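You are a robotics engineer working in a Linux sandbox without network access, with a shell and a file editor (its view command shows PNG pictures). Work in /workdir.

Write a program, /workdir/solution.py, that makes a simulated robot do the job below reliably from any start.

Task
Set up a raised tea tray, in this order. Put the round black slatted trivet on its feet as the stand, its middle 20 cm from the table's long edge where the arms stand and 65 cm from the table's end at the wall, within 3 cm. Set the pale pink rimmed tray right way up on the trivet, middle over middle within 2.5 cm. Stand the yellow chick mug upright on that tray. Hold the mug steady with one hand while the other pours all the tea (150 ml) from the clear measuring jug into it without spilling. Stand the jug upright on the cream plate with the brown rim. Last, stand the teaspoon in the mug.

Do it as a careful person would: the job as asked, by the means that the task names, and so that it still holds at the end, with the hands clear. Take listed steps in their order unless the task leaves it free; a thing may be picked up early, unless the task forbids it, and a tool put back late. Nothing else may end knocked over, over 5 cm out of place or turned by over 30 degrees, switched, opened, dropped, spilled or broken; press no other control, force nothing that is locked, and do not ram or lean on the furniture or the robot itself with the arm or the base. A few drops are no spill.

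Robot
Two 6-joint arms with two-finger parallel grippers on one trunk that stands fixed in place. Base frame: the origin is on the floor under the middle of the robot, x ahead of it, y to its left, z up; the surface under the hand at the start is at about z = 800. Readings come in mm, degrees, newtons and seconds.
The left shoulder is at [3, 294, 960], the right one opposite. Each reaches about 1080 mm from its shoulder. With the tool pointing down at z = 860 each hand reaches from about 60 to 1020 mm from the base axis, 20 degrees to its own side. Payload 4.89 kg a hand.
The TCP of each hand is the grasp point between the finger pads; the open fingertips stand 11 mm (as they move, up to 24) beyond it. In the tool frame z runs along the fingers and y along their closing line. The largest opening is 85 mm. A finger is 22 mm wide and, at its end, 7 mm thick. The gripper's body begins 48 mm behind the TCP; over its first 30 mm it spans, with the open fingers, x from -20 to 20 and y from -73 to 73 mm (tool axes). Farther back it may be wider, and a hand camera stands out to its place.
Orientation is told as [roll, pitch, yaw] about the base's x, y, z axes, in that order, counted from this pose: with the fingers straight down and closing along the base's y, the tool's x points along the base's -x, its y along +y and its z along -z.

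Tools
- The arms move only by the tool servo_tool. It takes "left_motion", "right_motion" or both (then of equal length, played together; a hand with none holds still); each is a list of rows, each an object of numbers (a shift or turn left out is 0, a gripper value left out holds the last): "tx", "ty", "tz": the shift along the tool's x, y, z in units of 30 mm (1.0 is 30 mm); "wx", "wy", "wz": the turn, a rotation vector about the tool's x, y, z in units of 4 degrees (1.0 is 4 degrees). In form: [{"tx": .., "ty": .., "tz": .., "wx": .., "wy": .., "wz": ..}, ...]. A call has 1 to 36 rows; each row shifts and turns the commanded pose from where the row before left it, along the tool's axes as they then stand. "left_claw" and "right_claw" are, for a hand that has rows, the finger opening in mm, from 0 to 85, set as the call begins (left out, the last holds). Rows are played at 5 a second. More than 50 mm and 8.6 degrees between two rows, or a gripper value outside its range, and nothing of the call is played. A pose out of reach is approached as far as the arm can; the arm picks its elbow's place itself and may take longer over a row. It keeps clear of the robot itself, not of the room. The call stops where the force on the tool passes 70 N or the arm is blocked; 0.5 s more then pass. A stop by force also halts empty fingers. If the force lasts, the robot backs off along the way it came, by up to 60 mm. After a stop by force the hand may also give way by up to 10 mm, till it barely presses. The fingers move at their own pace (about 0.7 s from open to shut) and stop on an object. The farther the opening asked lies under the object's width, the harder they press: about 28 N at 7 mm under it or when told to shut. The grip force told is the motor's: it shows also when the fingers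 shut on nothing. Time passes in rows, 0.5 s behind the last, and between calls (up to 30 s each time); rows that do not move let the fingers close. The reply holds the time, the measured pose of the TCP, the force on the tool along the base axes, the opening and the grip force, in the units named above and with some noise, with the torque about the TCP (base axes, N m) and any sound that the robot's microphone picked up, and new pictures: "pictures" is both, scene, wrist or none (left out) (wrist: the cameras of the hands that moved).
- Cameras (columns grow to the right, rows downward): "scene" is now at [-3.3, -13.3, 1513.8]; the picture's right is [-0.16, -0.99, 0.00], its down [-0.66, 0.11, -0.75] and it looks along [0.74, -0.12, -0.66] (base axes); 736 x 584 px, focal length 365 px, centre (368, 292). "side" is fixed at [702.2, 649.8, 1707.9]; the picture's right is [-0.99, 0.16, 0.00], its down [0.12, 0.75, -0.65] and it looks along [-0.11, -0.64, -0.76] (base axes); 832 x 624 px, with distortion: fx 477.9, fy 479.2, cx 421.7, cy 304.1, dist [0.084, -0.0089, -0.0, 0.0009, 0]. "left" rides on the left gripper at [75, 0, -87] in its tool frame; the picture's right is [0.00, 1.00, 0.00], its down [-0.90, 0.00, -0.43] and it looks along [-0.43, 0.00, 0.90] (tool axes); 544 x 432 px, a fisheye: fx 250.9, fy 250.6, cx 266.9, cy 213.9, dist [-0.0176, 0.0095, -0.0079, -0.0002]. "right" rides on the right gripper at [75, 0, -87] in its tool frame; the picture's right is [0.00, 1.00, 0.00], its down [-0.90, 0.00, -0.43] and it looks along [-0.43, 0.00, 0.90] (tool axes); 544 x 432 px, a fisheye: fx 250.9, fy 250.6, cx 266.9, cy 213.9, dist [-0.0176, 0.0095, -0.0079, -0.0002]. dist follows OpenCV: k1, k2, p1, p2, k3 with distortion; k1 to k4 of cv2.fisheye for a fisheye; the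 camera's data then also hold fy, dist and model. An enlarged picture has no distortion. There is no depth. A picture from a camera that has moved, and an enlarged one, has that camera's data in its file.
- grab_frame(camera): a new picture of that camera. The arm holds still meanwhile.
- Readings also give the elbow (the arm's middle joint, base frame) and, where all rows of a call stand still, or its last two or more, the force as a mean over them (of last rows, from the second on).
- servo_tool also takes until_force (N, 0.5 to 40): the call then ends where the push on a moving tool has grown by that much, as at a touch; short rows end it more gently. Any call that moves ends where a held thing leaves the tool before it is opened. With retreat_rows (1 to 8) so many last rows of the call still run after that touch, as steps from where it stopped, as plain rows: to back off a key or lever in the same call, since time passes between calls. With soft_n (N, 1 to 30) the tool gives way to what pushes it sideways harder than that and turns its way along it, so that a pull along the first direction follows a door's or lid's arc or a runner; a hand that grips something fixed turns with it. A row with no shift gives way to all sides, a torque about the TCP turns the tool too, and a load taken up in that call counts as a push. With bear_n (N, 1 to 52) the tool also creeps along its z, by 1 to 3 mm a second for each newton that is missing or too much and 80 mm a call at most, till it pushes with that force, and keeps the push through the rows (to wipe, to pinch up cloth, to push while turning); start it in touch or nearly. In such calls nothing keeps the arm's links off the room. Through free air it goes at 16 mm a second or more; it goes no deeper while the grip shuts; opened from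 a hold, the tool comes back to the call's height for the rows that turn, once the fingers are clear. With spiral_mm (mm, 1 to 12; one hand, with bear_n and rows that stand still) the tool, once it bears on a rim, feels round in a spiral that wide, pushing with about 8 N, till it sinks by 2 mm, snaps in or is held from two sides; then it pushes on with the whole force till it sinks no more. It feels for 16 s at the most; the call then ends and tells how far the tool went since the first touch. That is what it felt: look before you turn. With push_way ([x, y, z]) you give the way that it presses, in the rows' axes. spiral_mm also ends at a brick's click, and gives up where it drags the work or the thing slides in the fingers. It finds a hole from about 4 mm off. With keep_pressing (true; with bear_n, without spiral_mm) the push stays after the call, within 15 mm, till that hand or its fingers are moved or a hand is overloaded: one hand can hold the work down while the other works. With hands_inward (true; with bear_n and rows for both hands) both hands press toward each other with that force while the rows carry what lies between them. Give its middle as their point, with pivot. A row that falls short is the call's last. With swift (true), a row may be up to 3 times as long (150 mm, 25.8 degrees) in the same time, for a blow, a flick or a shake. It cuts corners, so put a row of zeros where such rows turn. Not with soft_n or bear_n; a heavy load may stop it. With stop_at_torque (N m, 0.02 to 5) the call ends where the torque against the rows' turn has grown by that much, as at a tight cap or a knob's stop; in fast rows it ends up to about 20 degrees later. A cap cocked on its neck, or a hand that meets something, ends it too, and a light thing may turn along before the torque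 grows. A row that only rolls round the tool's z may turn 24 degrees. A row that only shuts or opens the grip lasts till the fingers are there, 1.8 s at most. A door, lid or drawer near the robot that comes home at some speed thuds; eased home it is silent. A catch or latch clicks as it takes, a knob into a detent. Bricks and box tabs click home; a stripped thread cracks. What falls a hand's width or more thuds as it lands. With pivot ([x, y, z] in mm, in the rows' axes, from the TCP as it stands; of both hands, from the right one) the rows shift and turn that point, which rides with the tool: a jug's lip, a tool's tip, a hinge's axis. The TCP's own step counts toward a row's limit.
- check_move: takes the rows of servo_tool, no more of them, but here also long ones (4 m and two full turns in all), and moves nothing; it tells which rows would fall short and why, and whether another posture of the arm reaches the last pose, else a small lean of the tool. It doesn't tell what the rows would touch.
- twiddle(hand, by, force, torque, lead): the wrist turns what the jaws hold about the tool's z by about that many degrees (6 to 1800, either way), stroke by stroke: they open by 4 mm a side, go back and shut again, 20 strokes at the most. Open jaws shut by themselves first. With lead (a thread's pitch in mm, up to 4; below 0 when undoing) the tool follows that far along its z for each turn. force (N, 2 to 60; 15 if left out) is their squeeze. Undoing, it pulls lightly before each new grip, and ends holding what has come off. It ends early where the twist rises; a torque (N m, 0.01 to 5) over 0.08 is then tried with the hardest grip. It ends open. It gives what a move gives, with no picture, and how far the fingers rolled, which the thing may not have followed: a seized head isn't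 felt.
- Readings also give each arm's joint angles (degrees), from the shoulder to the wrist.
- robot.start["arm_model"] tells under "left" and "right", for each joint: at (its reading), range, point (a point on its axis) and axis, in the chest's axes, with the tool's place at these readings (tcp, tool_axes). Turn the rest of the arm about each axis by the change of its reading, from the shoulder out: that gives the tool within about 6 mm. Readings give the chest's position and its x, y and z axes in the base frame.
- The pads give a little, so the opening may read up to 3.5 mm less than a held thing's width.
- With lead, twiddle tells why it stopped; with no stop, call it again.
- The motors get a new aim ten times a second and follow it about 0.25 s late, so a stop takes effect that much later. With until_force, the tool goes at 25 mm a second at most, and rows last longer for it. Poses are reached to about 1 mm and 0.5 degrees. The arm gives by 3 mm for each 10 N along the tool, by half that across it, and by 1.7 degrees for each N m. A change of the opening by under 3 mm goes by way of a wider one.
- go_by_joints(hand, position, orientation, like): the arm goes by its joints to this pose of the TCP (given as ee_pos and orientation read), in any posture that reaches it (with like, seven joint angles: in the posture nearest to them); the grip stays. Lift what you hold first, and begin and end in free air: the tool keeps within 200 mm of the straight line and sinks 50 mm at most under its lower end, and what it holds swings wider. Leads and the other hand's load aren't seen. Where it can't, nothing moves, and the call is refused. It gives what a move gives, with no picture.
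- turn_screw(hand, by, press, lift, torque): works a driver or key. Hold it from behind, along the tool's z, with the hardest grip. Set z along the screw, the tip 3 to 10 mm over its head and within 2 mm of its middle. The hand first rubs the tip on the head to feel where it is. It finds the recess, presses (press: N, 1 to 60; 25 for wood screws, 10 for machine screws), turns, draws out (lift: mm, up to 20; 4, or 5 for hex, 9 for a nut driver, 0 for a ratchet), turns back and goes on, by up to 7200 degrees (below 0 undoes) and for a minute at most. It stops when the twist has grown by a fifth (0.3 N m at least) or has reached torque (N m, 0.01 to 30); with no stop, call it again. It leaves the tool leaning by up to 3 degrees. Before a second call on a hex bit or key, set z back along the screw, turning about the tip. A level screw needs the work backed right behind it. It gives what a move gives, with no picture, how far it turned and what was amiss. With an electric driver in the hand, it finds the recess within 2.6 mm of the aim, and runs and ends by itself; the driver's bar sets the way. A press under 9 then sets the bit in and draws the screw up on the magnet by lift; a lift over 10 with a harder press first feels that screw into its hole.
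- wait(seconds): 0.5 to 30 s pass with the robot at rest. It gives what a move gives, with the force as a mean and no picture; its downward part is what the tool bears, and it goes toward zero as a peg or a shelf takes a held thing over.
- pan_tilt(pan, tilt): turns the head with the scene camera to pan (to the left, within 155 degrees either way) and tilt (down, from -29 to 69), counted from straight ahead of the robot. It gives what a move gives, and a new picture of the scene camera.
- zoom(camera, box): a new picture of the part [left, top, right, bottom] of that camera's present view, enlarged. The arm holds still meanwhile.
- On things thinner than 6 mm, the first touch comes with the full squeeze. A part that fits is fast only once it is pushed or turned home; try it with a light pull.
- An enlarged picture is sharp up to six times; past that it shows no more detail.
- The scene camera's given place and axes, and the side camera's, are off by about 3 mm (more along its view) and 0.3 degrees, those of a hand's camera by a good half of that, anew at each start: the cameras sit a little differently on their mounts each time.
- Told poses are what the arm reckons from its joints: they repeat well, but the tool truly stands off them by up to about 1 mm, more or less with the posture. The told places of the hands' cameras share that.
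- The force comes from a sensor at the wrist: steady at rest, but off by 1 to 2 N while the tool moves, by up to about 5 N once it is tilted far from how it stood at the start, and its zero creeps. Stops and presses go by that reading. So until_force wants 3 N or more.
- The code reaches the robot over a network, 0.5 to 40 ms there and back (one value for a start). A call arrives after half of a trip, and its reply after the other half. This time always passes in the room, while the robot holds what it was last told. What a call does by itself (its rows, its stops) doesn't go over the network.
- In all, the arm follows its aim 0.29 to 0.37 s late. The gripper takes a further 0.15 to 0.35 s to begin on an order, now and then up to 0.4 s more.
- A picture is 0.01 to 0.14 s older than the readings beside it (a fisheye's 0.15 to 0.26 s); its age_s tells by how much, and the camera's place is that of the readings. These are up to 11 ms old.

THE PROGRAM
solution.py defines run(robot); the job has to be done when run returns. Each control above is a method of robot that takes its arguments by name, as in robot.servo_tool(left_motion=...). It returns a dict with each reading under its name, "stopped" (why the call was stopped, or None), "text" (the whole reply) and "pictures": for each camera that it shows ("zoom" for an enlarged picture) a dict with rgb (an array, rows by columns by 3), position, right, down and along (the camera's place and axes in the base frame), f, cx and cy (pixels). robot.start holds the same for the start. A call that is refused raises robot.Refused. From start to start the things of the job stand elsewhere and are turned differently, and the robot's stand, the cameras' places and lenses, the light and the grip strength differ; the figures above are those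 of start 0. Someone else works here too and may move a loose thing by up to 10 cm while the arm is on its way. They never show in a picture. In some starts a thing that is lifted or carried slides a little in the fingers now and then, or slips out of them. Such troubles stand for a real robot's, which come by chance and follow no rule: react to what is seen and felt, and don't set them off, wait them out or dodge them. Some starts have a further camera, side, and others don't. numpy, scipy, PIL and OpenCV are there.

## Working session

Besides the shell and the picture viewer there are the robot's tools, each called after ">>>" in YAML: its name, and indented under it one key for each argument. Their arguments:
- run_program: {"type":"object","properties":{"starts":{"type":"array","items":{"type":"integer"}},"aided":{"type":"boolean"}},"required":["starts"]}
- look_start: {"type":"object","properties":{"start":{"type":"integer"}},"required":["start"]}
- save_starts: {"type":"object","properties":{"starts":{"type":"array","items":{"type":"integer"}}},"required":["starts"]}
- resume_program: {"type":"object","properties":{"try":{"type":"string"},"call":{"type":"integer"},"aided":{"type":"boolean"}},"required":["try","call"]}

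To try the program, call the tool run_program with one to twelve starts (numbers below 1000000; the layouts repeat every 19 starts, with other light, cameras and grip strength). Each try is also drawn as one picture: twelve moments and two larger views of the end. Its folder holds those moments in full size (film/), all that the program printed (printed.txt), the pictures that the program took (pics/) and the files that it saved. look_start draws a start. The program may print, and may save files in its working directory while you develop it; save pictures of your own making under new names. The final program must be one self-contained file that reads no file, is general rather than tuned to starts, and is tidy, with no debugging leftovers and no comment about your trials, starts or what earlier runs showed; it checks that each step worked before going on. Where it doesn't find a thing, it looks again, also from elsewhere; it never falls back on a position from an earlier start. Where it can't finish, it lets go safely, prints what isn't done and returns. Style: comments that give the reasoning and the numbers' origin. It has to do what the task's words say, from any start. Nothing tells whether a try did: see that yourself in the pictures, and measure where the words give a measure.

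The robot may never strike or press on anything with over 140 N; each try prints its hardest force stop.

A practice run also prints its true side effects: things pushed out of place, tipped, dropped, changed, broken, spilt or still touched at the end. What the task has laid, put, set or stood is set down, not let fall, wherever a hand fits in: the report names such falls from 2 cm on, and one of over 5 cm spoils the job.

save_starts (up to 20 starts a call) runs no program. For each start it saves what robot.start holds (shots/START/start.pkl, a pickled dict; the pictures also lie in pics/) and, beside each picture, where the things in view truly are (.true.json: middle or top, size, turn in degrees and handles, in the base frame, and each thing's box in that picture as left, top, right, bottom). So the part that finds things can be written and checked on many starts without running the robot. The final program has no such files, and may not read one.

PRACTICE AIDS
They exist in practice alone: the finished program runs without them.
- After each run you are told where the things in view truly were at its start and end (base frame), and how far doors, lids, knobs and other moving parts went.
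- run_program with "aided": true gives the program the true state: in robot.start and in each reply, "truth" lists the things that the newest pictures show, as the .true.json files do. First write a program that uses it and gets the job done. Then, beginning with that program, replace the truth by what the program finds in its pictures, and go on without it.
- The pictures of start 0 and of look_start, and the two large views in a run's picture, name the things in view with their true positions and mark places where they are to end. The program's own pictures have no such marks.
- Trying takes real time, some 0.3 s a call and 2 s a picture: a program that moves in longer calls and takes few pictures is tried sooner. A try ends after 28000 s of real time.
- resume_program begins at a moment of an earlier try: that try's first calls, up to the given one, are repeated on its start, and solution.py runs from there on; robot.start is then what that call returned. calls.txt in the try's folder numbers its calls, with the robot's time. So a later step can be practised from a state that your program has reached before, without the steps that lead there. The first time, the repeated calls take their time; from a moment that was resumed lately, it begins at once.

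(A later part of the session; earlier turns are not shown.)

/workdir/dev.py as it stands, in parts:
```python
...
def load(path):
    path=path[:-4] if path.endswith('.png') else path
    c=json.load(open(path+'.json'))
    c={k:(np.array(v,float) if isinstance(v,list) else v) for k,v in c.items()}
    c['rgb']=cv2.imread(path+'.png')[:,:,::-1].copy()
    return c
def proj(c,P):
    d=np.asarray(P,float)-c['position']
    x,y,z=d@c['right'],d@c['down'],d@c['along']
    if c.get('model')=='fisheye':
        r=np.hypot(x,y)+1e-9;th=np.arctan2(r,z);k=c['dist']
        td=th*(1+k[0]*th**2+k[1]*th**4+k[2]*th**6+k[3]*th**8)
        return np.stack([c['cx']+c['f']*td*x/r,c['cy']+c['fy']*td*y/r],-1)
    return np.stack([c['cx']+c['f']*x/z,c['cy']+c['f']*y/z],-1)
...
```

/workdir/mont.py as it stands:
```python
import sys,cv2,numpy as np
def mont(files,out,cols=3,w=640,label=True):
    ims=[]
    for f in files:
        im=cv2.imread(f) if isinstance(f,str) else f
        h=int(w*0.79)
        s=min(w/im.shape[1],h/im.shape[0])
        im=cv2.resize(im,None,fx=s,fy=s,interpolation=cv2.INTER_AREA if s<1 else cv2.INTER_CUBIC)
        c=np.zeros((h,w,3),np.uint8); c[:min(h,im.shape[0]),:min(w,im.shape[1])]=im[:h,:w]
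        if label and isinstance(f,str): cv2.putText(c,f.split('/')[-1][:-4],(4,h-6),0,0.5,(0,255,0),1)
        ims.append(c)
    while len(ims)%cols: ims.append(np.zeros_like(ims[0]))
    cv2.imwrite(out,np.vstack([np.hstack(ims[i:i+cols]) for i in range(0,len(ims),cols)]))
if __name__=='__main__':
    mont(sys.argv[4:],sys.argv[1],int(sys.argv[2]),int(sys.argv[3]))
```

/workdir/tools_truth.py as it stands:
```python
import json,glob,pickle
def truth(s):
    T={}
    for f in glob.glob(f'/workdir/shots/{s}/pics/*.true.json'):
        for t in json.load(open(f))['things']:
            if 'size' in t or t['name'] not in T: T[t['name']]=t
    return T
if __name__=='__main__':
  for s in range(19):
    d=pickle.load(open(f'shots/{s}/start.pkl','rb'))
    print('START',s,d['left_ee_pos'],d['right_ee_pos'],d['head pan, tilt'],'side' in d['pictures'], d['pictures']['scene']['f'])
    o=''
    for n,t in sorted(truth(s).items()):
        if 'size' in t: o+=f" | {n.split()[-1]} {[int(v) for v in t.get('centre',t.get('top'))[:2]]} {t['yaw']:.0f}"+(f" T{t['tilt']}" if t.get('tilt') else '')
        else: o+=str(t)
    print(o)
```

```bash
cd /workdir; cat solution.py; ls runs; ls shots/0 shots/0/pics; python3 -c "
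import pickle
s=pickle.load(open('shots/0/start.pkl','rb'))
print(s.keys())
print(s['text'])
print(s['arm_model'])
print({k:{kk:(vv if kk!='rgb' else vv.shape) for kk,vv in v.items()} for k,v in s['pictures'].items()})
"
```

```text
import sys; sys.path.insert(0,'/workdir')
from kin import *
def run(robot):
    b=Bot(robot); T=b.truth()
    show=b.show
    def quiet(on): b.show=(lambda *a:None) if on else show
    def tr(n):
        t=b.truth(n); print('   TRUTH',n,t and {k:t[k] for k in('centre','yaw','tilt','foot_top_z')})
    def down(h,d,f=4):
        b.play(h,line(b.cmd[h],shifted(b.cmd[h],[0,0,-d]),3),until_force=f); b.cmd[h]=b.at(h)
    def still(h): b.grip(h,None,3)
    # trivet push
    c=np.array(T['trivet']['centre']);c[2]=815;goal=np.array([630,70,815.]);d=unit(goal-c)
    hd=np.degrees(np.arctan2(d[1],d[0]));print(hd)
    R=aim(hd)
    b.go('left',pose(c-d*115+[0,0,100],R),pose(c-d*115,R),claw=85)
    b.go('left',pose(goal-d*90.3,R),step=8,pictures='wrist');tr('trivet')
    b.go('left',pose(goal-d*110,R),pose(goal-d*110+[0,0,100],R),pose([400,450,1150],aim(0)));tr('trivet')
    t=T['teaspoon'];s=np.array(t['centre']);s[2]=800;y=t['yaw']
    R=aim(y+90,50);G=pose(s-way(y+90)*170+[0,0,50]-R@[75,0,-87],R)
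    print(np.round(ik(G,'right')[0]))
    b.go('right',shifted(G,[0,0,150]),G);b.zoom_at('right',s,70)
    b.go('right',shifted(G,[0,0,150]),pose(s+[-50,0,150],aim(0,20)))
    for lean,x in ((40,-25),(20,-25),(0,-30),(20,-35),(40,-10),(-30,-25)):
        b.r=robot.grab_frame(camera='right')
        t=b.truth('teaspoon');s=np.array(t['centre']);s[2]=800;y=t['yaw']
        print('=== lean',lean,'x',x)
        R=aim(y,lean) if lean<0 else aim(y+180,-lean) if abs(y)>100 else aim(y,lean)
        if lean<0: R=aim(y,lean)
        fwd=np.sign(lean)*11*np.cos(np.radians(lean))
        tip=s+(x+fwd)*way(y)+[0,0,11*abs(np.sin(np.radians(lean)))]
        G=pose(tip-24*R[:,2],R)
        quiet(1)
        b.go('right',shifted(G,[0,0,60]),shifted(G,[0,0,10]),claw=20);still('right')
        quiet(0)
        down('right',16,3)
        b.go('right',shifted(b.cmd['right'],[0,0,.5]))
        b.grip('right',0);tr('teaspoon')
        G=b.cmd['right']
        b.go('right',shifted(G,[0,0,30]),step=10,pictures='wrist');tr('teaspoon')
        quiet(1)
        b.go('right',G,step=10);b.grip('right',20)
        b.go('right',shifted(G,[0,0,60]))
002_start0
003_start9
004_start9
005_start9
006_start9
007_start9
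008_start9
009_start9
010_start9
011_start9
012_start4
shots/0:
pics
start.pkl

shots/0/pics:
000_left.json
000_left.png
000_left.true.json
000_right.json
000_right.png
000_right.true.json
000_scene.json
000_scene.png
000_scene.true.json
000_side.json
000_side.png
000_side.true.json
dict_keys(['stopped', 'text', 'clock', 'left_ee_pos', 'left_orientation', 'left_force', 'left_torque', 'left_finger_gap', 'left_gripper_force', 'left_joint angles', 'left_elbow', 'right_ee_pos', 'right_orientation', 'right_force', 'right_torque', 'right_finger_gap', 'right_gripper_force', 'right_joint angles', 'right_elbow', 'chest position', 'chest axes', 'head pan, tilt', 'pictures', 'arm_model'])
clock: 0.0
left_ee_pos: [465.5, 90.3, 1167.4]
left_orientation: [0.0, 0.0, 0.0]
left_force: [0.0, 0.0, 0.0]
left_torque: [0.0, 0.0, 0.0]
left_finger_gap: 85.1
left_gripper_force: 0.1
left_joint angles: [24.3, 1.9, 0.0, 84.5, 86.4, 90.0, 24.2]
left_elbow: [70.1, 408.2, 1385.0]
right_ee_pos: [447.9, -337.1, 1196.2]
right_orientation: [0.0, 0.0, 0.0]
right_force: [0.0, 0.0, 0.0]
right_torque: [0.0, 0.0, 0.0]
right_finger_gap: 85.1
right_gripper_force: 0.1
right_joint angles: [-7.7, -15.4, 0.0, 95.3, 80.0, 90.0, -7.7]
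right_elbow: [-50.9, -398.0, 1369.9]
chest position: [-0.0, 0.1, 959.9]
chest axes: [[1.0, 0.0, 0.0], [0.0, 1.0, 0.0], [0.0, 0.0, 1.0]]
head pan, tilt: [-9.2, 41.7]
{'left': {'at': [24.27, 1.9, 0.0, 84.47, 86.36, 90.03, 24.23], 'range': [[-170.0, 170.0], [-95.0, 112.0], [0.0, 0.0], [2.0, 164.0], [-66.0, 273.0], [-170.0, 170.0], [-175.0, 175.0]], 'point': [[60.0, 420.0, 0.0], [3.3, 294.2, 0.0], [3.3, 294.2, 0.0], [70.0, 407.8, 424.8], [426.6, 247.0, 449.6], [374.4, 131.3, 449.6], [465.6, 90.2, 349.5]], 'axis': [[0.0, 0.0, -1.0], [0.411, 0.9116, 0.0], [0.0, 0.0, 0.0], [0.411, 0.9116, 0.0], [-0.411, -0.9116, 0.0], [0.9116, -0.411, -0.0003], [0.0001, -0.0006, 1.0]], 'slides': [False, False, False, False, False, False, False], 'tcp': [465.6, 90.3, 207.5], 'tool_axes': [[-1.0, 0.0007, 0.0001], [0.0007, 1.0, 0.0006], [-0.0001, 0.0006, -1.0]]}, 'right': {'at': [-7.69, -15.39, 0.0, 95.33, 79.97, 89.99, -7.66], 'range': [[-170.0, 170.0], [-95.0, 112.0], [0.0, 0.0], [2.0, 164.0], [-66.0, 273.0], [-170.0, 170.0], [-175.0, 175.0]], 'point': [[60.0, -420.0, 0.0], [78.5, -283.2, 0.0], [78.5, -283.2, 0.0], [-50.8, -398.0, 409.8], [331.7, -449.6, 478.2], [348.7, -323.8, 478.2], [447.8, -337.2, 378.3]], 'axis': [[0.0, 0.0, 1.0], [0.1339, 0.991, 0.0], [0.0, 0.0, 0.0], [0.1339, 0.991, 0.0], [-0.1339, -0.991, 0.0], [-0.991, 0.1339, -0.0005], [0.0005, 0.0002, -1.0]], 'slides': [False, False, False, False, False, False, False], 'tcp': [447.9, -337.1, 236.2], 'tool_axes': [[-1.0, 0.0005, -0.0005], [0.0005, 1.0, 0.0002], [0.0005, 0.0002, -1.0]]}}
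{'scene': {'position': array([  -3.3,  -13.3, 1513.8]), 'right': array([-0.1591, -0.9873,  0.    ]), 'down': array([-0.6564,  0.1058, -0.7469]), 'along': array([ 0.7374, -0.1189, -0.6649]), 'f': 364.6, 'cx': 368.0, 'cy': 292.0, 'age_s': 0.05, 'rgb': (584, 736, 3)}, 'right': {'position': array([ 372.6, -336.6, 1284.4]), 'right': array([9.e-04, 1.e+00, 1.e-04]), 'down': array([ 9.028e-01, -9.000e-04,  4.301e-01]), 'along': array([ 4.301e-01, -3.000e-04, -9.028e-01]), 'f': 250.9, 'cx': 266.9, 'cy': 213.9, 'fy': 250.6, 'dist': array([-0.0176,  0.0095, -0.0079, -0.0002]), 'model': 'fisheye', 'age_s': 0.21, 'rgb': (432, 544, 3)}, 'left': {'position': array([ 389.4,   90.8, 1254.3]), 'right': array([7.e-04, 1.e+00, 7.e-04]), 'down': array([ 0.9029, -0.001 ,  0.4297]), 'along': array([ 4.297e-01,  3.000e-04, -9.029e-01]), 'f': 250.9, 'cx': 266.9, 'cy': 213.9, 'fy': 250.6, 'dist': array([-0.0176,  0.0095, -0.0079, -0.0002]), 'model': 'fisheye', 'age_s': 0.195, 'rgb': (432, 544, 3)}, 'side': {'position': array([ 702.2,  649.8, 1707.9]), 'right': array([-0.9865,  0.1639,  0.    ]), 'down': array([ 0.1245,  0.749 , -0.6507]), 'along': array([-0.1067, -0.6419, -0.7593]), 'f': 477.9, 'cx': 421.7, 'cy': 304.1, 'fy': 479.2, 'dist': array([ 0.084 , -0.0089, -0.    ,  0.0009,  0.    ]), 'model': 'radial', 'age_s': 0.042, 'rgb': (624, 832, 3)}}
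```

```bash
cd /workdir; python3 tools_truth.py; python3 mont.py view/all_scene_a.png 3 640 shots/{0,1,2,3,4,5}/pics/000_scene.png; python3 -c "
from tools_truth import truth
import json
for n,t in truth(0).items(): print(json.dumps(t))
"
```

```text
START 0 [465.5, 90.3, 1167.4] [447.9, -337.1, 1196.2] [-9.2, 41.7] True 364.6
 | table [740, 134] 90 | mug [819, -469] 176 | jug [893, 63] -176 | plate [822, 307] 27 | tray [579, -463] 90 | teaspoon [838, -85] -176 | trivet [508, 70] -96
START 1 [466.8, 82.1, 1196.1] [447.3, -337.1, 1210.4] [-7.5, 35.1] True 319.6
 | table [790, 134] 90 | mug [873, -420] 73 | jug [965, -85] -4 | plate [1000, 235] -86 | tray [596, -394] 90 | teaspoon [972, -255] -112 | trivet [717, 206] -125
START 2 [381.8, 69.8, 1234.6] [496.7, -419.1, 1166.9] [4.6, 48.7] True 361.7
 | table [790, 84] 90 | mug [896, -426] 62 | jug [922, -30] -59 | plate [893, 262] -88 | tray [553, -410] 90 | teaspoon [757, -244] -29 | trivet [621, 10] -128
START 3 [467.1, 83.5, 1195.7] [444.0, -399.8, 1160.2] [-6.4, 39.4] True 350.4
 | table [740, 134] 90 | mug [801, -560] 58 | jug [832, 52] 107 | plate [904, 445] -28 | tray [503, -284] 90 | teaspoon [844, -128] 27 | trivet [550, 286] 178
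START 4 [471.6, 50.0, 1178.1] [552.2, -401.1, 1204.8] [-4.2, 41.3] True 321.1
 | table [740, 184] 90 | mug [768, -499] 1{'name': 'lamp head', 'centre': [953.0, -402.0, 1135.0], 'handles': [[939.0, -361.0, 1134.0]], 'moves': 'turns', 'axis': [0.94, 0.33, 0.0], 'pivot': [968.0, -445.0, 1135.0], 'now': -0.4, 'shut_open': [-30.0, 50.0], 'box': [236, 497, 325, 589]} | jug [843, 56] -23 | plate [842, 342] -148 | tray [593, -242] 90 | teaspoon [832, -280] -95 | trivet [600, 300] 90
START 5 [371.6, 110.3, 1245.3] [558.0, -299.4, 1186.3] [-9.2, 39.2] True 351.5
 | table [790, 134] 90 | mug [909, -332] 45 | jug [907, 55] 64 | plate [932, 305] -123 | tray [667, -268] 90 | teaspoon [908, -161] 22 | trivet [647, 309] 101
START 6 [388.1, 0.9, 1217.1] [385.5, -406.4, 1145.9] [11.0, 55.4] True 284.5
 | table [490, 184] 90 | mug [502, -510] 132{'name': 'lamp head', 'centre': [703.0, -402.0, 1135.0], 'handles': [[689.0, -361.0, 1134.0]], 'moves': 'turns', 'axis': [0.94, 0.33, 0.0], 'pivot': [718.0, -445.0, 1135.0], 'now': -0.4, 'shut_open': [-30.0, 50.0], 'box': [63, 211, 139, 258]} | jug [619, 87] -125 | plate [587, 329] 130 | tray [336, -183] 90 | teaspoon [655, -298] -124 | trivet [279, 219] -176
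START 7 [473.1, 31.1, 1175.0] [457.0, -324.6, 1248.8] [4.7, 41.5] True 306.7
 | table [690, 84] 90 | mug [767, -490] -169 | jug [872, -18] 113 | plate [777, 328] 91 | tray [531, -295] 90 | teaspoon [761, -312] -168 | trivet [530, 152] 103
START 8 [467.4, 79.5, 1177.8] [434.3, -354.6, 1231.6] [-4.9, 47.8] True 281.3
 | table [790, 134] 90 | mug [715, -544] -135 | jug [939, -129] 21 | plate [812, 259] 175 | tray [580, -257] 90 | teaspoon [829, -369] 145 | trivet [595, 264] -91
START 9 [383.8, 58.1, 1246.9] [476.5, -396.6, 1174.2] [-9.1, 40.7] True 330.7
 | table [740, 134] 90 | mug [828, -500] -58 | jug [868, 57] 88 | plate [884, 390] 66 | tray [535, -295] 90 | teaspoon [904, -261] 21 | trivet [657, 91] 82
START 10 [463.9, 97.4, 1196.0] [439.2, -348.5, 1248.9] [-11.0, 43.5] True 276.5
 | table [740, 184] 90 | mug [842, -384] -149 | jug [914, 61] 161 | plate [933, 330] 83 | tray [566, -302] 90 | teaspoon [805, -160] 118 | trivet [547, 257] -57
START 11 [388.2, -12.1, 1249.3] [376.2, -415.1, 1145.1] [5.6, 48.3] True 298.8
 | table [690, 84] 90 | mug [704, -540] 178 | jug [813, -22] -35 | plate [818, 346] -17 | tray [477, -347] 90 | teaspoon [699, -363] 151 | trivet [469, 171] 21
START 12 [463.6, 98.9, 1184.3] [628.3, -456.2, 1145.0] [-9.6, 39.0] True 346.1
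 | table [740, 134] 90 | mug [957, -369] -14{'name': 'lamp head', 'centre': [952.0, -452.0, 1135.0], 'handles': [[938.0, -411.0, 1134.0]], 'moves': 'turns', 'axis': [0.94, 0.33, 0.0], 'pivot': [967.0, -495.0, 1135.0], 'now': -0.4, 'shut_open': [-30.0, 50.0], 'box': [256, 425, 329, 500]} | jug [887, -7] -20 | plate [856, 269] 24 | tray [712, -259] 90 | teaspoon [957, -161] 156 | trivet [518, 154] -80
START 13 [468.9, 69.9, 1194.3] [496.0, -346.1, 1245.9] [9.6, 51.5] True 347.0
 | table [690, 134] 90 | mug [852, -380] 7{'name': 'lamp head', 'centre': [902.0, -452.0, 1135.0], 'handles': [[888.0, -411.0, 1134.0]], 'moves': 'turns', 'axis': [0.94, 0.33, 0.0], 'pivot': [917.0, -495.0, 1135.0], 'now': -0.4, 'shut_open': [-30.0, 50.0], 'box': [29, 311, 112, 380]} | jug [892, 67] 5 | plate [839, 308] 30 | tray [518, -248] 90 | teaspoon [724, -240] -85 | trivet [535, 310] -10
START 14 [468.7, 72.7, 1186.2] [513.6, -415.4, 1145.4] [4.4, 37.9] True 293.9
 | table [740, 84] 90 | mug [815, -448] 34{'name': 'lamp head', 'centre': [952.0, -502.0, 1135.0], 'handles': [[938.0, -461.0, 1134.0]], 'moves': 'turns', 'axis': [0.94, 0.33, 0.0], 'pivot': [967.0, -545.0, 1135.0], 'now': -0.4, 'shut_open': [-30.0, 50.0], 'box': [171, 559, 268, 628]} | jug [900, -40] 110 | plate [936, 375] 75 | tray [548, -357] 90 | teaspoon [895, -242] -132 | trivet [618, 180] -114
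START 15 [469.2, 68.6, 1152.0] [457.1, -488.6, 1170.4] [6.3, 48.4] True 299.3
 | table [690, 134] 90 | mug [742, -547] 6{'name': 'lamp head', 'centre': [903.0, -452.0, 1135.0], 'handles': [[889.0, -411.0, 1134.0]], 'moves': 'turns', 'axis': [0.94, 0.33, 0.0], 'pivot': [918.0, -495.0, 1135.0], 'now': -0.4, 'shut_open': [-30.0, 50.0], 'box': [170, 127, 216, 153]} | jug [803, 110] -98 | plate [810, 341] -68 | tray [528, -375] 90 | teaspoon [780, -318] 163 | trivet [554, 104] 25
START 16 [380.9, 73.3, 1237.3] [514.0, -483.8, 1155.5] [-6.4, 46.1] True 379.1
 | table [790, 134] 90 | mug [886, -494] -120 | jug [918, -191] 85 | plate [936, 372] 42 | tray [600, -284] 90 | teaspoon [747, -324] 77 | trivet [694, 277] -176
START 17 [383.9, 57.8, 1250.1] [454.9, -327.1, 1153.3] [3.9, 37.3] True 302.4
 | table [740, 84] 90 | mug [861, -437] -178 | jug [878, 34] -180 | plate [908, 347] -87 | tray [622, -425] 90 | teaspoon [944, -174] 53 | trivet [657, 95] 79
START 18 [471.0, 58.0, 1149.1] [572.6, -383.5, 1150.1] [3.8, 43.4] True 289.7
 | table [740, 84] 90 | mug [891, -390] -88{'name': 'lamp head', 'centre': [953.0, -502.0, 1135.0], 'handles': [[939.0, -461.0, 1134.0]], 'moves': 'turns', 'axis': [0.94, 0.33, 0.0], 'pivot': [968.0, -545.0, 1135.0], 'now': -0.4, 'shut_open': [-30.0, 50.0], 'box': [42, 376, 164, 472]} | jug [905, -28] -64 | plate [837, 257] -80 | tray [662, -400] 90 | teaspoon [915, -239] 158 | trivet [552, 60] -113
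{"name": "trivet", "centre": [508.0, 70.0, 809.0], "size": [180.0, 180.0, 18.0], "yaw": -96.0, "tilt": 0, "foot_top_z": [800.0, 818.0], "box": [206, 119, 307, 214]}
{"name": "back table", "top": [740.0, 134.0, 800.0], "size": [1492.0, 589.0], "yaw": 90.0}
{"name": "small tray", "centre": [579.0, -463.0, 810.0], "size": [290.0, 205.0, 20.0], "yaw": 90.0, "tilt": 0, "foot_top_z": [800.0, 820.0], "box": [18, 162, 103, 245]}
{"name": "chick mug", "centre": [819.0, -469.0, 857.0], "size": [129.0, 139.0, 114.0], "yaw": 176.0, "tilt": 0, "foot_top_z": [800.0, 914.0], "handles": [[816.0, -406.0, 865.0]], "box": [46, 261, 98, 322]}
{"name": "measuring jug", "centre": [893.0, 63.0, 872.0], "size": [173.0, 120.0, 145.0], "yaw": -176.0, "tilt": 0, "foot_top_z": [800.0, 945.0], "handles": [[813.0, 57.0, 880.0]], "box": [226, 297, 283, 372]}
{"name": "side plate", "centre": [822.0, 307.0, 809.0], "size": [170.0, 170.0, 18.0], "yaw": 27.0, "tilt": 0, "foot_top_z": [800.0, 818.0], "box": [320, 268, 362, 318]}
{"name": "teaspoon", "centre": [838.0, -85.0, 807.0], "size": [140.0, 29.0, 14.0], "yaw": -176.0, "tilt": 0, "foot_top_z": [800.0, 814.0], "handles": [[857.0, -84.0, 807.0]], "box": [188, 277, 207, 314]}
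```

View /workdir/view/all_scene_a.png

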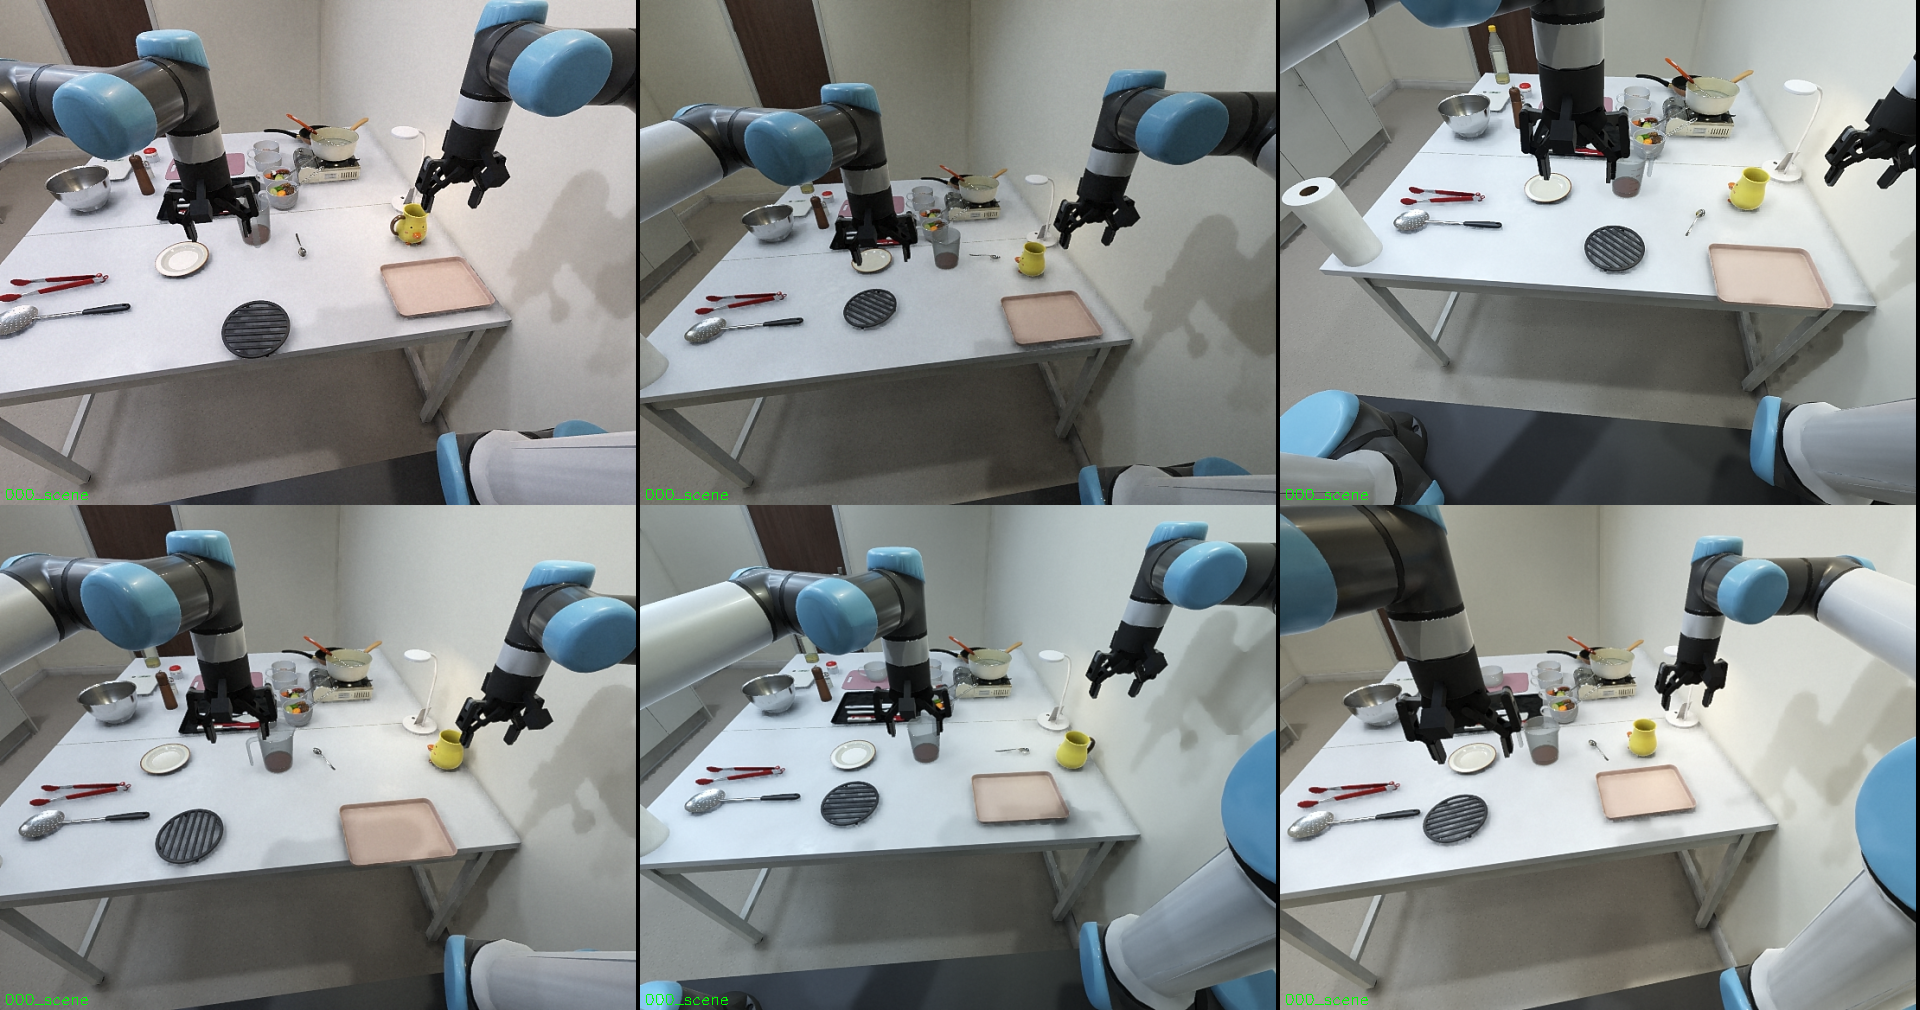

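```bash
mkdir -p /workdir/src && cd /workdir/src && cat > a_geometry.py <<'EOF'
"""Set up a raised tea tray: trivet, tray, mug, tea, jug on its plate, spoon in the mug.

The head camera finds the table and the things on it; a hand's camera measures each thing again
just before it is touched. Every move is first checked against a simple model of the room, and
every step is checked afterwards and done again if it did not work.

Lengths are in mm, angles in degrees and forces in N. A pose is a 4 x 4 matrix in the base frame.
A thing's frame has its origin in the middle of its underside, with z up.
"""
import warnings

import cv2
import numpy as np
from scipy.ndimage import maximum_filter1d, uniform_filter1d
from scipy.spatial.transform import Rotation

# A level tool is the singular case of roll, pitch and yaw; the angles given for it are still right.
warnings.filterwarnings("ignore", message="Gimbal lock")


class Trouble(Exception):
    """An attempt did not work; the message says why."""


# ------------------------------------------------------------------------------------ geometry

UP = np.array([0.0, 0.0, 1.0])
TOOL_DOWN = np.diag([-1.0, 1.0, -1.0])  # the tool's axes at roll = pitch = yaw = 0
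TABLE_Z = 800.0


def norm(v):
    return np.linalg.norm(v, axis=-1)


def unit(v):
    v = np.asarray(v, float)
    return v / np.maximum(norm(v), 1e-9)[..., None]


def way(heading):
    """The level unit vector(s) of this heading."""
    a = np.radians(heading)
    return np.stack([np.cos(a), np.sin(a), 0.0 * a], -1)


def heading_of(v):
    return np.degrees(np.arctan2(v[..., 1], v[..., 0]))


def wrapped(angle):
    return (angle + 180.0) % 360.0 - 180.0


def at(x=0.0, y=0.0, z=0.0):
    """The pure shift(s) by x, y, z."""
    shift = np.stack(np.broadcast_arrays(x, y, z), -1)
    poses = np.tile(np.eye(4), shift.shape[:-1] + (1, 1))
    poses[..., :3, 3] = shift
    return poses


def spin(axis, angle):
    """The pure turn(s) about the axis "x", "y" or "z"."""
    a = np.radians(angle)
    i, j = {"x": (1, 2), "y": (2, 0), "z": (0, 1)}[axis]
    poses = at(0.0 * a)
    poses[..., i, i] = poses[..., j, j] = np.cos(a)
    poses[..., j, i], poses[..., i, j] = np.sin(a), -np.sin(a)
    return poses


def placed(x, y, z, yaw):
    """The pose(s) of an upright thing."""
    return at(x, y, z) @ spin("z", yaw)


def aim(heading, lean=0.0, flip=False):
    """A tool whose fingers lean from straight down toward the heading and close across it.

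    The hand's camera is then behind and under the fingers, or above them with flip.
    """
    return spin("z", heading) @ spin("y", 180.0 - lean) @ spin("z", 180.0 * flip)


def inv(pose):
    return np.linalg.inv(pose)


def place_of(pose):
    return pose[..., :3, 3]


def yaw_of(pose):
    return heading_of(pose[..., :3, 0])


def raised(pose, height):
    return at(z=height) @ pose


def backed(pose, length):
    """The tool drawn back along its fingers."""
    return pose @ at(z=-np.asarray(length, float))


def carried(pose, points):
    """Points given in the frame(s) of pose, in the base frame."""
    return points @ np.swapaxes(pose[..., :3, :3], -1, -2) + pose[..., None, :3, 3]


def angle_between(a, b):
    trace = (a[..., :3, :3] * b[..., :3, :3]).sum((-1, -2))
    return np.degrees(np.arccos(np.clip((trace - 1) / 2, -1, 1)))


def between(a, b, share):
    """The pose(s) that share of the straight way from pose a to pose b."""
    share = np.asarray(share, float)[..., None]
    turn = Rotation.from_matrix(a[:3, :3].T @ b[:3, :3]).as_rotvec()
    poses = at(*np.moveaxis(place_of(a) + share * (place_of(b) - place_of(a)), -1, 0))
    poses[..., :3, :3] = a[:3, :3] @ Rotation.from_rotvec(share * turn).as_matrix()
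    return poses


def line(*corners, step=12.0):
    """Poses along straight legs through the corners, at most step mm and 4 degrees apart."""
    legs = [corners[0][None]]
    for a, b in zip(corners, corners[1:]):
        count = int(max(norm(place_of(b) - place_of(a)) / step, angle_between(a, b) / 4.0)) + 1
        legs.append(between(a, b, np.arange(1, count + 1) / count))
    return np.concatenate(legs)


def ring(radius, z, count):
    return radius * way(np.arange(count) * 360.0 / count) + z * UP


def balls(points, radius):
    """Rows of x, y, z, radius: the shape in which arms and loads are checked for room."""
    points = np.asarray(points, float)
    return np.concatenate([points, np.broadcast_to(radius, points.shape[:-1])[..., None]], -1)


def balls_at(pose, shape):
    return balls(carried(pose, shape[:, :3]), shape[:, 3])


# ------------------------------------------------------------------------------------ the arms

# Lengths and joint ranges as robot.start["arm_model"] gives them, without the fixed third joint.
HANDS = ("left", "right")
SIDE = {"left": 1.0, "right": -1.0}
UPPER_ARM, FOREARM, WRIST_SIDE, WRIST_LINK, TOOL_LENGTH = 425.0, 392.0, 134.0, 100.0, 242.0
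JOINT_LOW = np.array([-170.0, -95.0, 2.0, -66.0, -170.0, -175.0])
JOINT_HIGH = np.array([170.0, 112.0, 164.0, 273.0, 170.0, 175.0])
CAMERA_IN_TOOL = at(75.0, 0.0, -87.0) @ spin("y", -25.5)  # its z is the line of sight


def other(hand):
    return HANDS[hand == "left"]


def arm_base(hand):
    return np.array([60.0, 420.0 * SIDE[hand], 960.0])


def joints_for(poses, hand, posture):
    """Joint angles for tool poses, and how many degrees they keep from limits (< 0: no reach).

    Posture +1 is the one of the start, for a hand that points down; -1 has the wrist turned
    over, which keeps it off the table when the hand is level. The fifth joint has that sign.
    """
    side, x, z = SIDE[hand], poses[..., :3, 0], poses[..., :3, 2]
    wrist = place_of(poses) - TOOL_LENGTH * z - arm_base(hand)
    offset = WRIST_SIDE / np.maximum(norm(wrist[..., :2]), WRIST_SIDE)
    swing = heading_of(wrist) + side * np.degrees(np.arcsin(offset))
    ahead, across = way(swing), way(swing + 90.0)
    bend = posture * np.arccos(np.clip(-side * (z * across).sum(-1), -1, 1))
    pitch = np.arctan2(-(z * ahead).sum(-1), -z[..., 2]) + (posture < 0) * np.pi
    link = np.cos(pitch)[..., None] * ahead - np.sin(pitch)[..., None] * UP
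    end = wrist - WRIST_LINK * link
    out, up = (end * ahead).sum(-1), end[..., 2]
    cosine = (out ** 2 + up ** 2 - UPPER_ARM ** 2 - FOREARM ** 2) / (2 * UPPER_ARM * FOREARM)
    elbow = np.arccos(np.clip(cosine, -1, 1))
    shoulder = np.arctan2(out, up) - np.arctan2(FOREARM * np.sin(elbow),
                                                UPPER_ARM + FOREARM * np.cos(elbow))
    roll = -side * np.arctan2((np.cross(x, link) * z).sum(-1), -(link * x).sum(-1))
    q = np.degrees(np.stack([-side * np.radians(swing), shoulder, elbow,
                             shoulder + elbow - pitch, bend, roll], -1))
    q[..., 3] = wrapped(q[..., 3] - 103.5) + 103.5  # about the middle of its range
    spare = np.minimum(q - JOINT_LOW, JOINT_HIGH - q).min(-1) - 5.0
    # A stretched elbow, a straight wrist and a wrist over the base axis are singular.
    singular = np.minimum.reduce([q[..., 2] - 18.0, 72.0 - np.abs(np.abs(q[..., 4]) - 90.0),
                                  100.0 * (0.75 - offset)])
    return q, np.minimum(spare, singular)


def arm_at(q, hand):
    """The tool pose(s) at these joint angles, and the arm's links as balls."""
    side, q = SIDE[hand], np.asarray(q, float)
    ahead, across = way(-side * q[..., 0]), way(90.0 - side * q[..., 0])
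    inward = -side * across

    def pointing(angle):
        return np.sin(angle) * ahead + np.cos(angle) * UP

    _, shoulder, elbow, first, bend, roll = np.moveaxis(np.radians(q)[..., None], -2, 0)
    pitch = shoulder + elbow - first
    link = pointing(pitch + np.pi / 2)
    z = np.cos(bend) * inward - np.sin(bend) * pointing(pitch)
    x = -np.cos(roll) * link + np.sin(side * roll) * np.cross(z, link)
    base = arm_base(hand) + 0.0 * ahead
    knee = base + UPPER_ARM * pointing(shoulder)
    end = knee + FOREARM * pointing(shoulder + elbow)
    corner = end + WRIST_SIDE * inward
    wrist = corner + WRIST_LINK * link
    pose = at(*np.moveaxis(wrist + TOOL_LENGTH * z, -1, 0))
    pose[..., :3, :3] = np.stack([x, np.cross(z, x), z], -1)
    # From, to, radius, number of balls: the housings and tubes as they measure in the pictures.
    tubes = [(base + 138 * inward, knee + 138 * inward, 62, 7),
             (knee + 170 * inward, knee, 68, 3), (knee, end, 48, 8),
             (end - 20 * inward, corner, 47, 4), (corner - 25 * link, wrist, 47, 4),
             (wrist - 20 * z, wrist + 135 * z, 45, 5)]
    links = [balls(np.moveaxis(np.linspace(a, b, n), 0, -2), r) for a, b, r, n in tubes]
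    return pose, np.concatenate(links, -2)


def fingertip(gap):
    """How far the fingertips stand beyond the TCP; they swing forward as they close."""
    return np.interp(gap, [20.0, 55.0, 85.0], [24.0, 20.0, 11.0])


def finger_shape(gap):
    tip, pad = fingertip(gap), gap / 2
    one = np.array([[-5, pad + 4, tip - 6, 6], [5, pad + 4, tip - 6, 6],
                    [0, pad + 6, tip - 21, 12], [0, pad + 13, tip - 42, 15]])
    return np.concatenate([one, one * [1, -1, 1, 1]])


def palm_shape(gap):
    """The gripper behind its fingers: knuckles, body and camera."""
    knuckle = np.array([[0, 30 + 0.2 * gap, -46, 17], [0, 40 + 0.15 * gap, -68, 20],
                        [0, 32, -90, 24]])
    body = np.array([[0, 0, -74, 28], [78, 0, -103, 30], [48, 0, -112, 22]])
    return np.concatenate([knuckle, knuckle * [1, -1, 1, 1], body])
EOF
cat > /workdir/t_overlay.py <<'EOF'
import sys,pickle; sys.path.insert(0,'src')
from a_geometry import *
from dev import proj
from mont import mont
ims=[]
for s,cam in((0,'scene'),(0,'side'),(2,'scene'),(0,'left')):
    d=pickle.load(open(f'shots/{s}/start.pkl','rb'))
    c=d['pictures'][cam]; im=cv2.resize(c['rgb'][:,:,::-1],None,fx=2,fy=2)
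    for h in HANDS:
        q=np.delete(d[h+'_joint angles'],2)
        T,b=arm_at(q,h); print(place_of(T).round(1),d[h+'_ee_pos'],T[:3,:3].round(2).tolist(),joints_for(T,h,1)[0].round(1),q)
        b=np.concatenate([b,balls_at(T,finger_shape(85)),balls_at(T,palm_shape(85))])
        for x in b:
            z=(x[:3]-c['position'])@c['along']
            if z<50: continue
            v=unit(x[:3]-c['position']);e1=unit(np.cross(v,[.1,.2,1]));e2=np.cross(v,e1);a=np.linspace(0,6.29,30)[:,None]
            uv=proj(c,x[:3]+x[3]*(np.cos(a)*e1+np.sin(a)*e2))
            cv2.polylines(im,[(uv*2).astype(np.int32)],True,(0,0,255),1)
    ims.append(im)
mont(ims,'view/ov.png',2,950)
for s in range(19):
    d=pickle.load(open(f'shots/{s}/start.pkl','rb')); print(d['chest position'],d['pictures']['scene']['position'],d['head pan, tilt'],d['left_orientation'],d['right_orientation'])
print(aim(30,20).round(3)); import kin; print(kin.aim(30,20).round(3)); print(aim(30,20,True).round(3),kin.aim(30,20,True).round(3))
EOF
cd /workdir; python3 t_overlay.py
```

```text
[ 465.4   89.9 1167.4] [465.5, 90.3, 1167.4] [[-1.0, 0.0, 0.0], [0.0, 1.0, -0.0], [-0.0, -0.0, -1.0]] [24.3  1.9 84.5 86.4 90.  24.2] [24.3  1.9 84.5 86.4 90.  24.2]
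[ 448.1 -337.3 1196.7] [447.9, -337.1, 1196.2] [[-1.0, 0.0, 0.0], [-0.0, 1.0, -0.0], [-0.0, -0.0, -1.0]] [ -7.7 -15.4  95.3  80.   90.   -7.7] [ -7.7 -15.4  95.3  80.   90.   -7.7]
[ 465.4   89.9 1167.4] [465.5, 90.3, 1167.4] [[-1.0, 0.0, 0.0], [0.0, 1.0, -0.0], [-0.0, -0.0, -1.0]] [24.3  1.9 84.5 86.4 90.  24.2] [24.3  1.9 84.5 86.4 90.  24.2]
[ 448.1 -337.3 1196.7] [447.9, -337.1, 1196.2] [[-1.0, 0.0, 0.0], [-0.0, 1.0, -0.0], [-0.0, -0.0, -1.0]] [ -7.7 -15.4  95.3  80.   90.   -7.7] [ -7.7 -15.4  95.3  80.   90.   -7.7]
[ 382.3   70.  1234.5] [381.8, 69.8, 1234.6] [[-1.0, -0.0, -0.0], [-0.0, 1.0, -0.0], [-0.0, -0.0, -1.0]] [31.  -3.3 79.7 76.4 90.  31.1] [31.  -3.3 79.7 76.4 90.  31.1]
[ 496.6 -419.4 1167. ] [496.7, -419.1, 1166.9] [[-1.0, -0.0, 0.0], [0.0, 1.0, 0.0], [-0.0, 0.0, -1.0]] [-17.8 -10.2  95.7  85.5  90.  -17.8] [-17.8 -10.2  95.7  85.5  90.  -17.8]
[ 465.4   89.9 1167.4] [465.5, 90.3, 1167.4] [[-1.0, 0.0, 0.0], [0.0, 1.0, -0.0], [-0.0, -0.0, -1.0]] [24.3  1.9 84.5 86.4 90.  24.2] [24.3  1.9 84.5 86.4 90.  24.2]
[ 448.1 -337.3 1196.7] [447.9, -337.1, 1196.2] [[-1.0, 0.0, 0.0], [-0.0, 1.0, -0.0], [-0.0, -0.0, -1.0]] [ -7.7 -15.4  95.3  80.   90.   -7.7] [ -7.7 -15.4  95.3  80.   90.   -7.7]
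[-0.0, 0.1, 959.9] [  -3.3  -13.3 1513.8] [-9.2, 41.7] [0.0, 0.0, 0.0] [0.0, 0.0, 0.0]
[0.2, -0.0, 960.0] [ 1.2000e+00 -1.1400e+01  1.5237e+03] [-7.5, 35.1] [-0.1, 0.0, 0.0] [0.0, 0.0, 0.1]
[-0.1, 0.1, 960.0] [  -8.1    6.4 1503.8] [4.6, 48.7] [0.0, 0.0, 0.1] [0.0, 0.0, 0.0]
[-0.1, -0.1, 959.9] [-1.1000e+00 -9.6000e+00  1.5171e+03] [-6.4, 39.4] [0.0, 0.0, 0.0] [-0.1, 0.0, 0.1]
[0.2, 0.1, 960.1] [  -2.    -6.2 1514.5] [-4.2, 41.3] [0.0, 0.0, 0.1] [0.0, 0.0, -0.1]
[0.0, -0.0, 960.0] [-1.5000e+00 -1.3600e+01  1.5175e+03] [-9.2, 39.2] [0.0, 0.1, 0.0] [0.0, 0.0, 0.0]
[0.1, 0.0, 960.0] [ -15.6   13.7 1495.1] [11.0, 55.4] [0.0, 0.0, 0.1] [0.0, 0.0, 0.0]
[-0.1, 0.1, 959.9] [  -2.4    6.9 1514.1] [4.7, 41.5] [0.0, -0.1, -0.2] [0.0, 0.0, 0.0]
[0.1, 0.0, 960.0] [  -7.3   -6.7 1505.2] [-4.9, 47.8] [0.0, 0.0, 0.0] [0.0, -0.1, 0.0]
[0.1, -0.1, 959.9] [  -2.5  -13.3 1515.2] [-9.1, 40.7] [0.0, 0.0, 0.0] [-0.1, -0.1, 0.1]
[0.1, -0.1, 960.0] [  -5.   -15.7 1511.2] [-11.0, 43.5] [0.0, 0.0, 0.0] [0.0, 0.1, -0.2]
[-0.0, 0.1, 959.9] [  -7.9    7.7 1504.4] [5.6, 48.3] [0.0, 0.0, 0.0] [0.1, 0.0, -0.2]
[0.1, -0.3, 960.1] [-1.5000e+00 -1.4200e+01  1.5179e+03] [-9.6, 39.0] [0.0, 0.0, 0.0] [0.0, 0.0, 0.0]
[0.1, -0.0, 960.3] [ -11.4   12.6 1500.2] [9.6, 51.5] [0.0, -0.1, -0.1] [0.0, -0.1, 0.0]
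[0.0, 0.0, 959.9] [1.0000e-01 6.7000e+00 1.5195e+03] [4.4, 37.9] [0.0, 0.0, 0.0] [0.0, 0.0, 0.0]
[-0.0, 0.0, 959.9] [  -8.1    8.6 1504.2] [6.3, 48.4] [0.0, 0.0, 0.1] [0.0, 0.0, 0.1]
[0.1, -0.0, 960.0] [  -6.1   -9.1 1507.5] [-6.4, 46.1] [0.0, 0.0, 0.0] [0.0, 0.0, 0.0]
[-0.1, -0.1, 959.9] [5.0000e-01 5.9000e+00 1.5204e+03] [3.9, 37.3] [0.0, 0.0, 0.0] [0.0, 0.1, 0.0]
[0.2, 0.1, 960.1] [  -3.6    5.4 1511.4] [3.8, 43.4] [0.0, 0.0, 0.0] [-0.2, -0.1, 0.1]
[[-0.814 -0.5    0.296  0.   ]
 [-0.47   0.866  0.171  0.   ]
 [-0.342  0.    -0.94   0.   ]
 [ 0.     0.     0.     1.   ]]
[[-0.814 -0.5    0.296]
 [-0.47   0.866  0.171]
 [-0.342  0.    -0.94 ]]
[[ 0.814  0.5    0.296  0.   ]
 [ 0.47  -0.866  0.171  0.   ]
 [ 0.342  0.    -0.94   0.   ]
 [ 0.     0.     0.     1.   ]] [[ 0.814  0.5    0.296]
 [ 0.47  -0.866  0.171]
 [ 0.342  0.    -0.94 ]]
```

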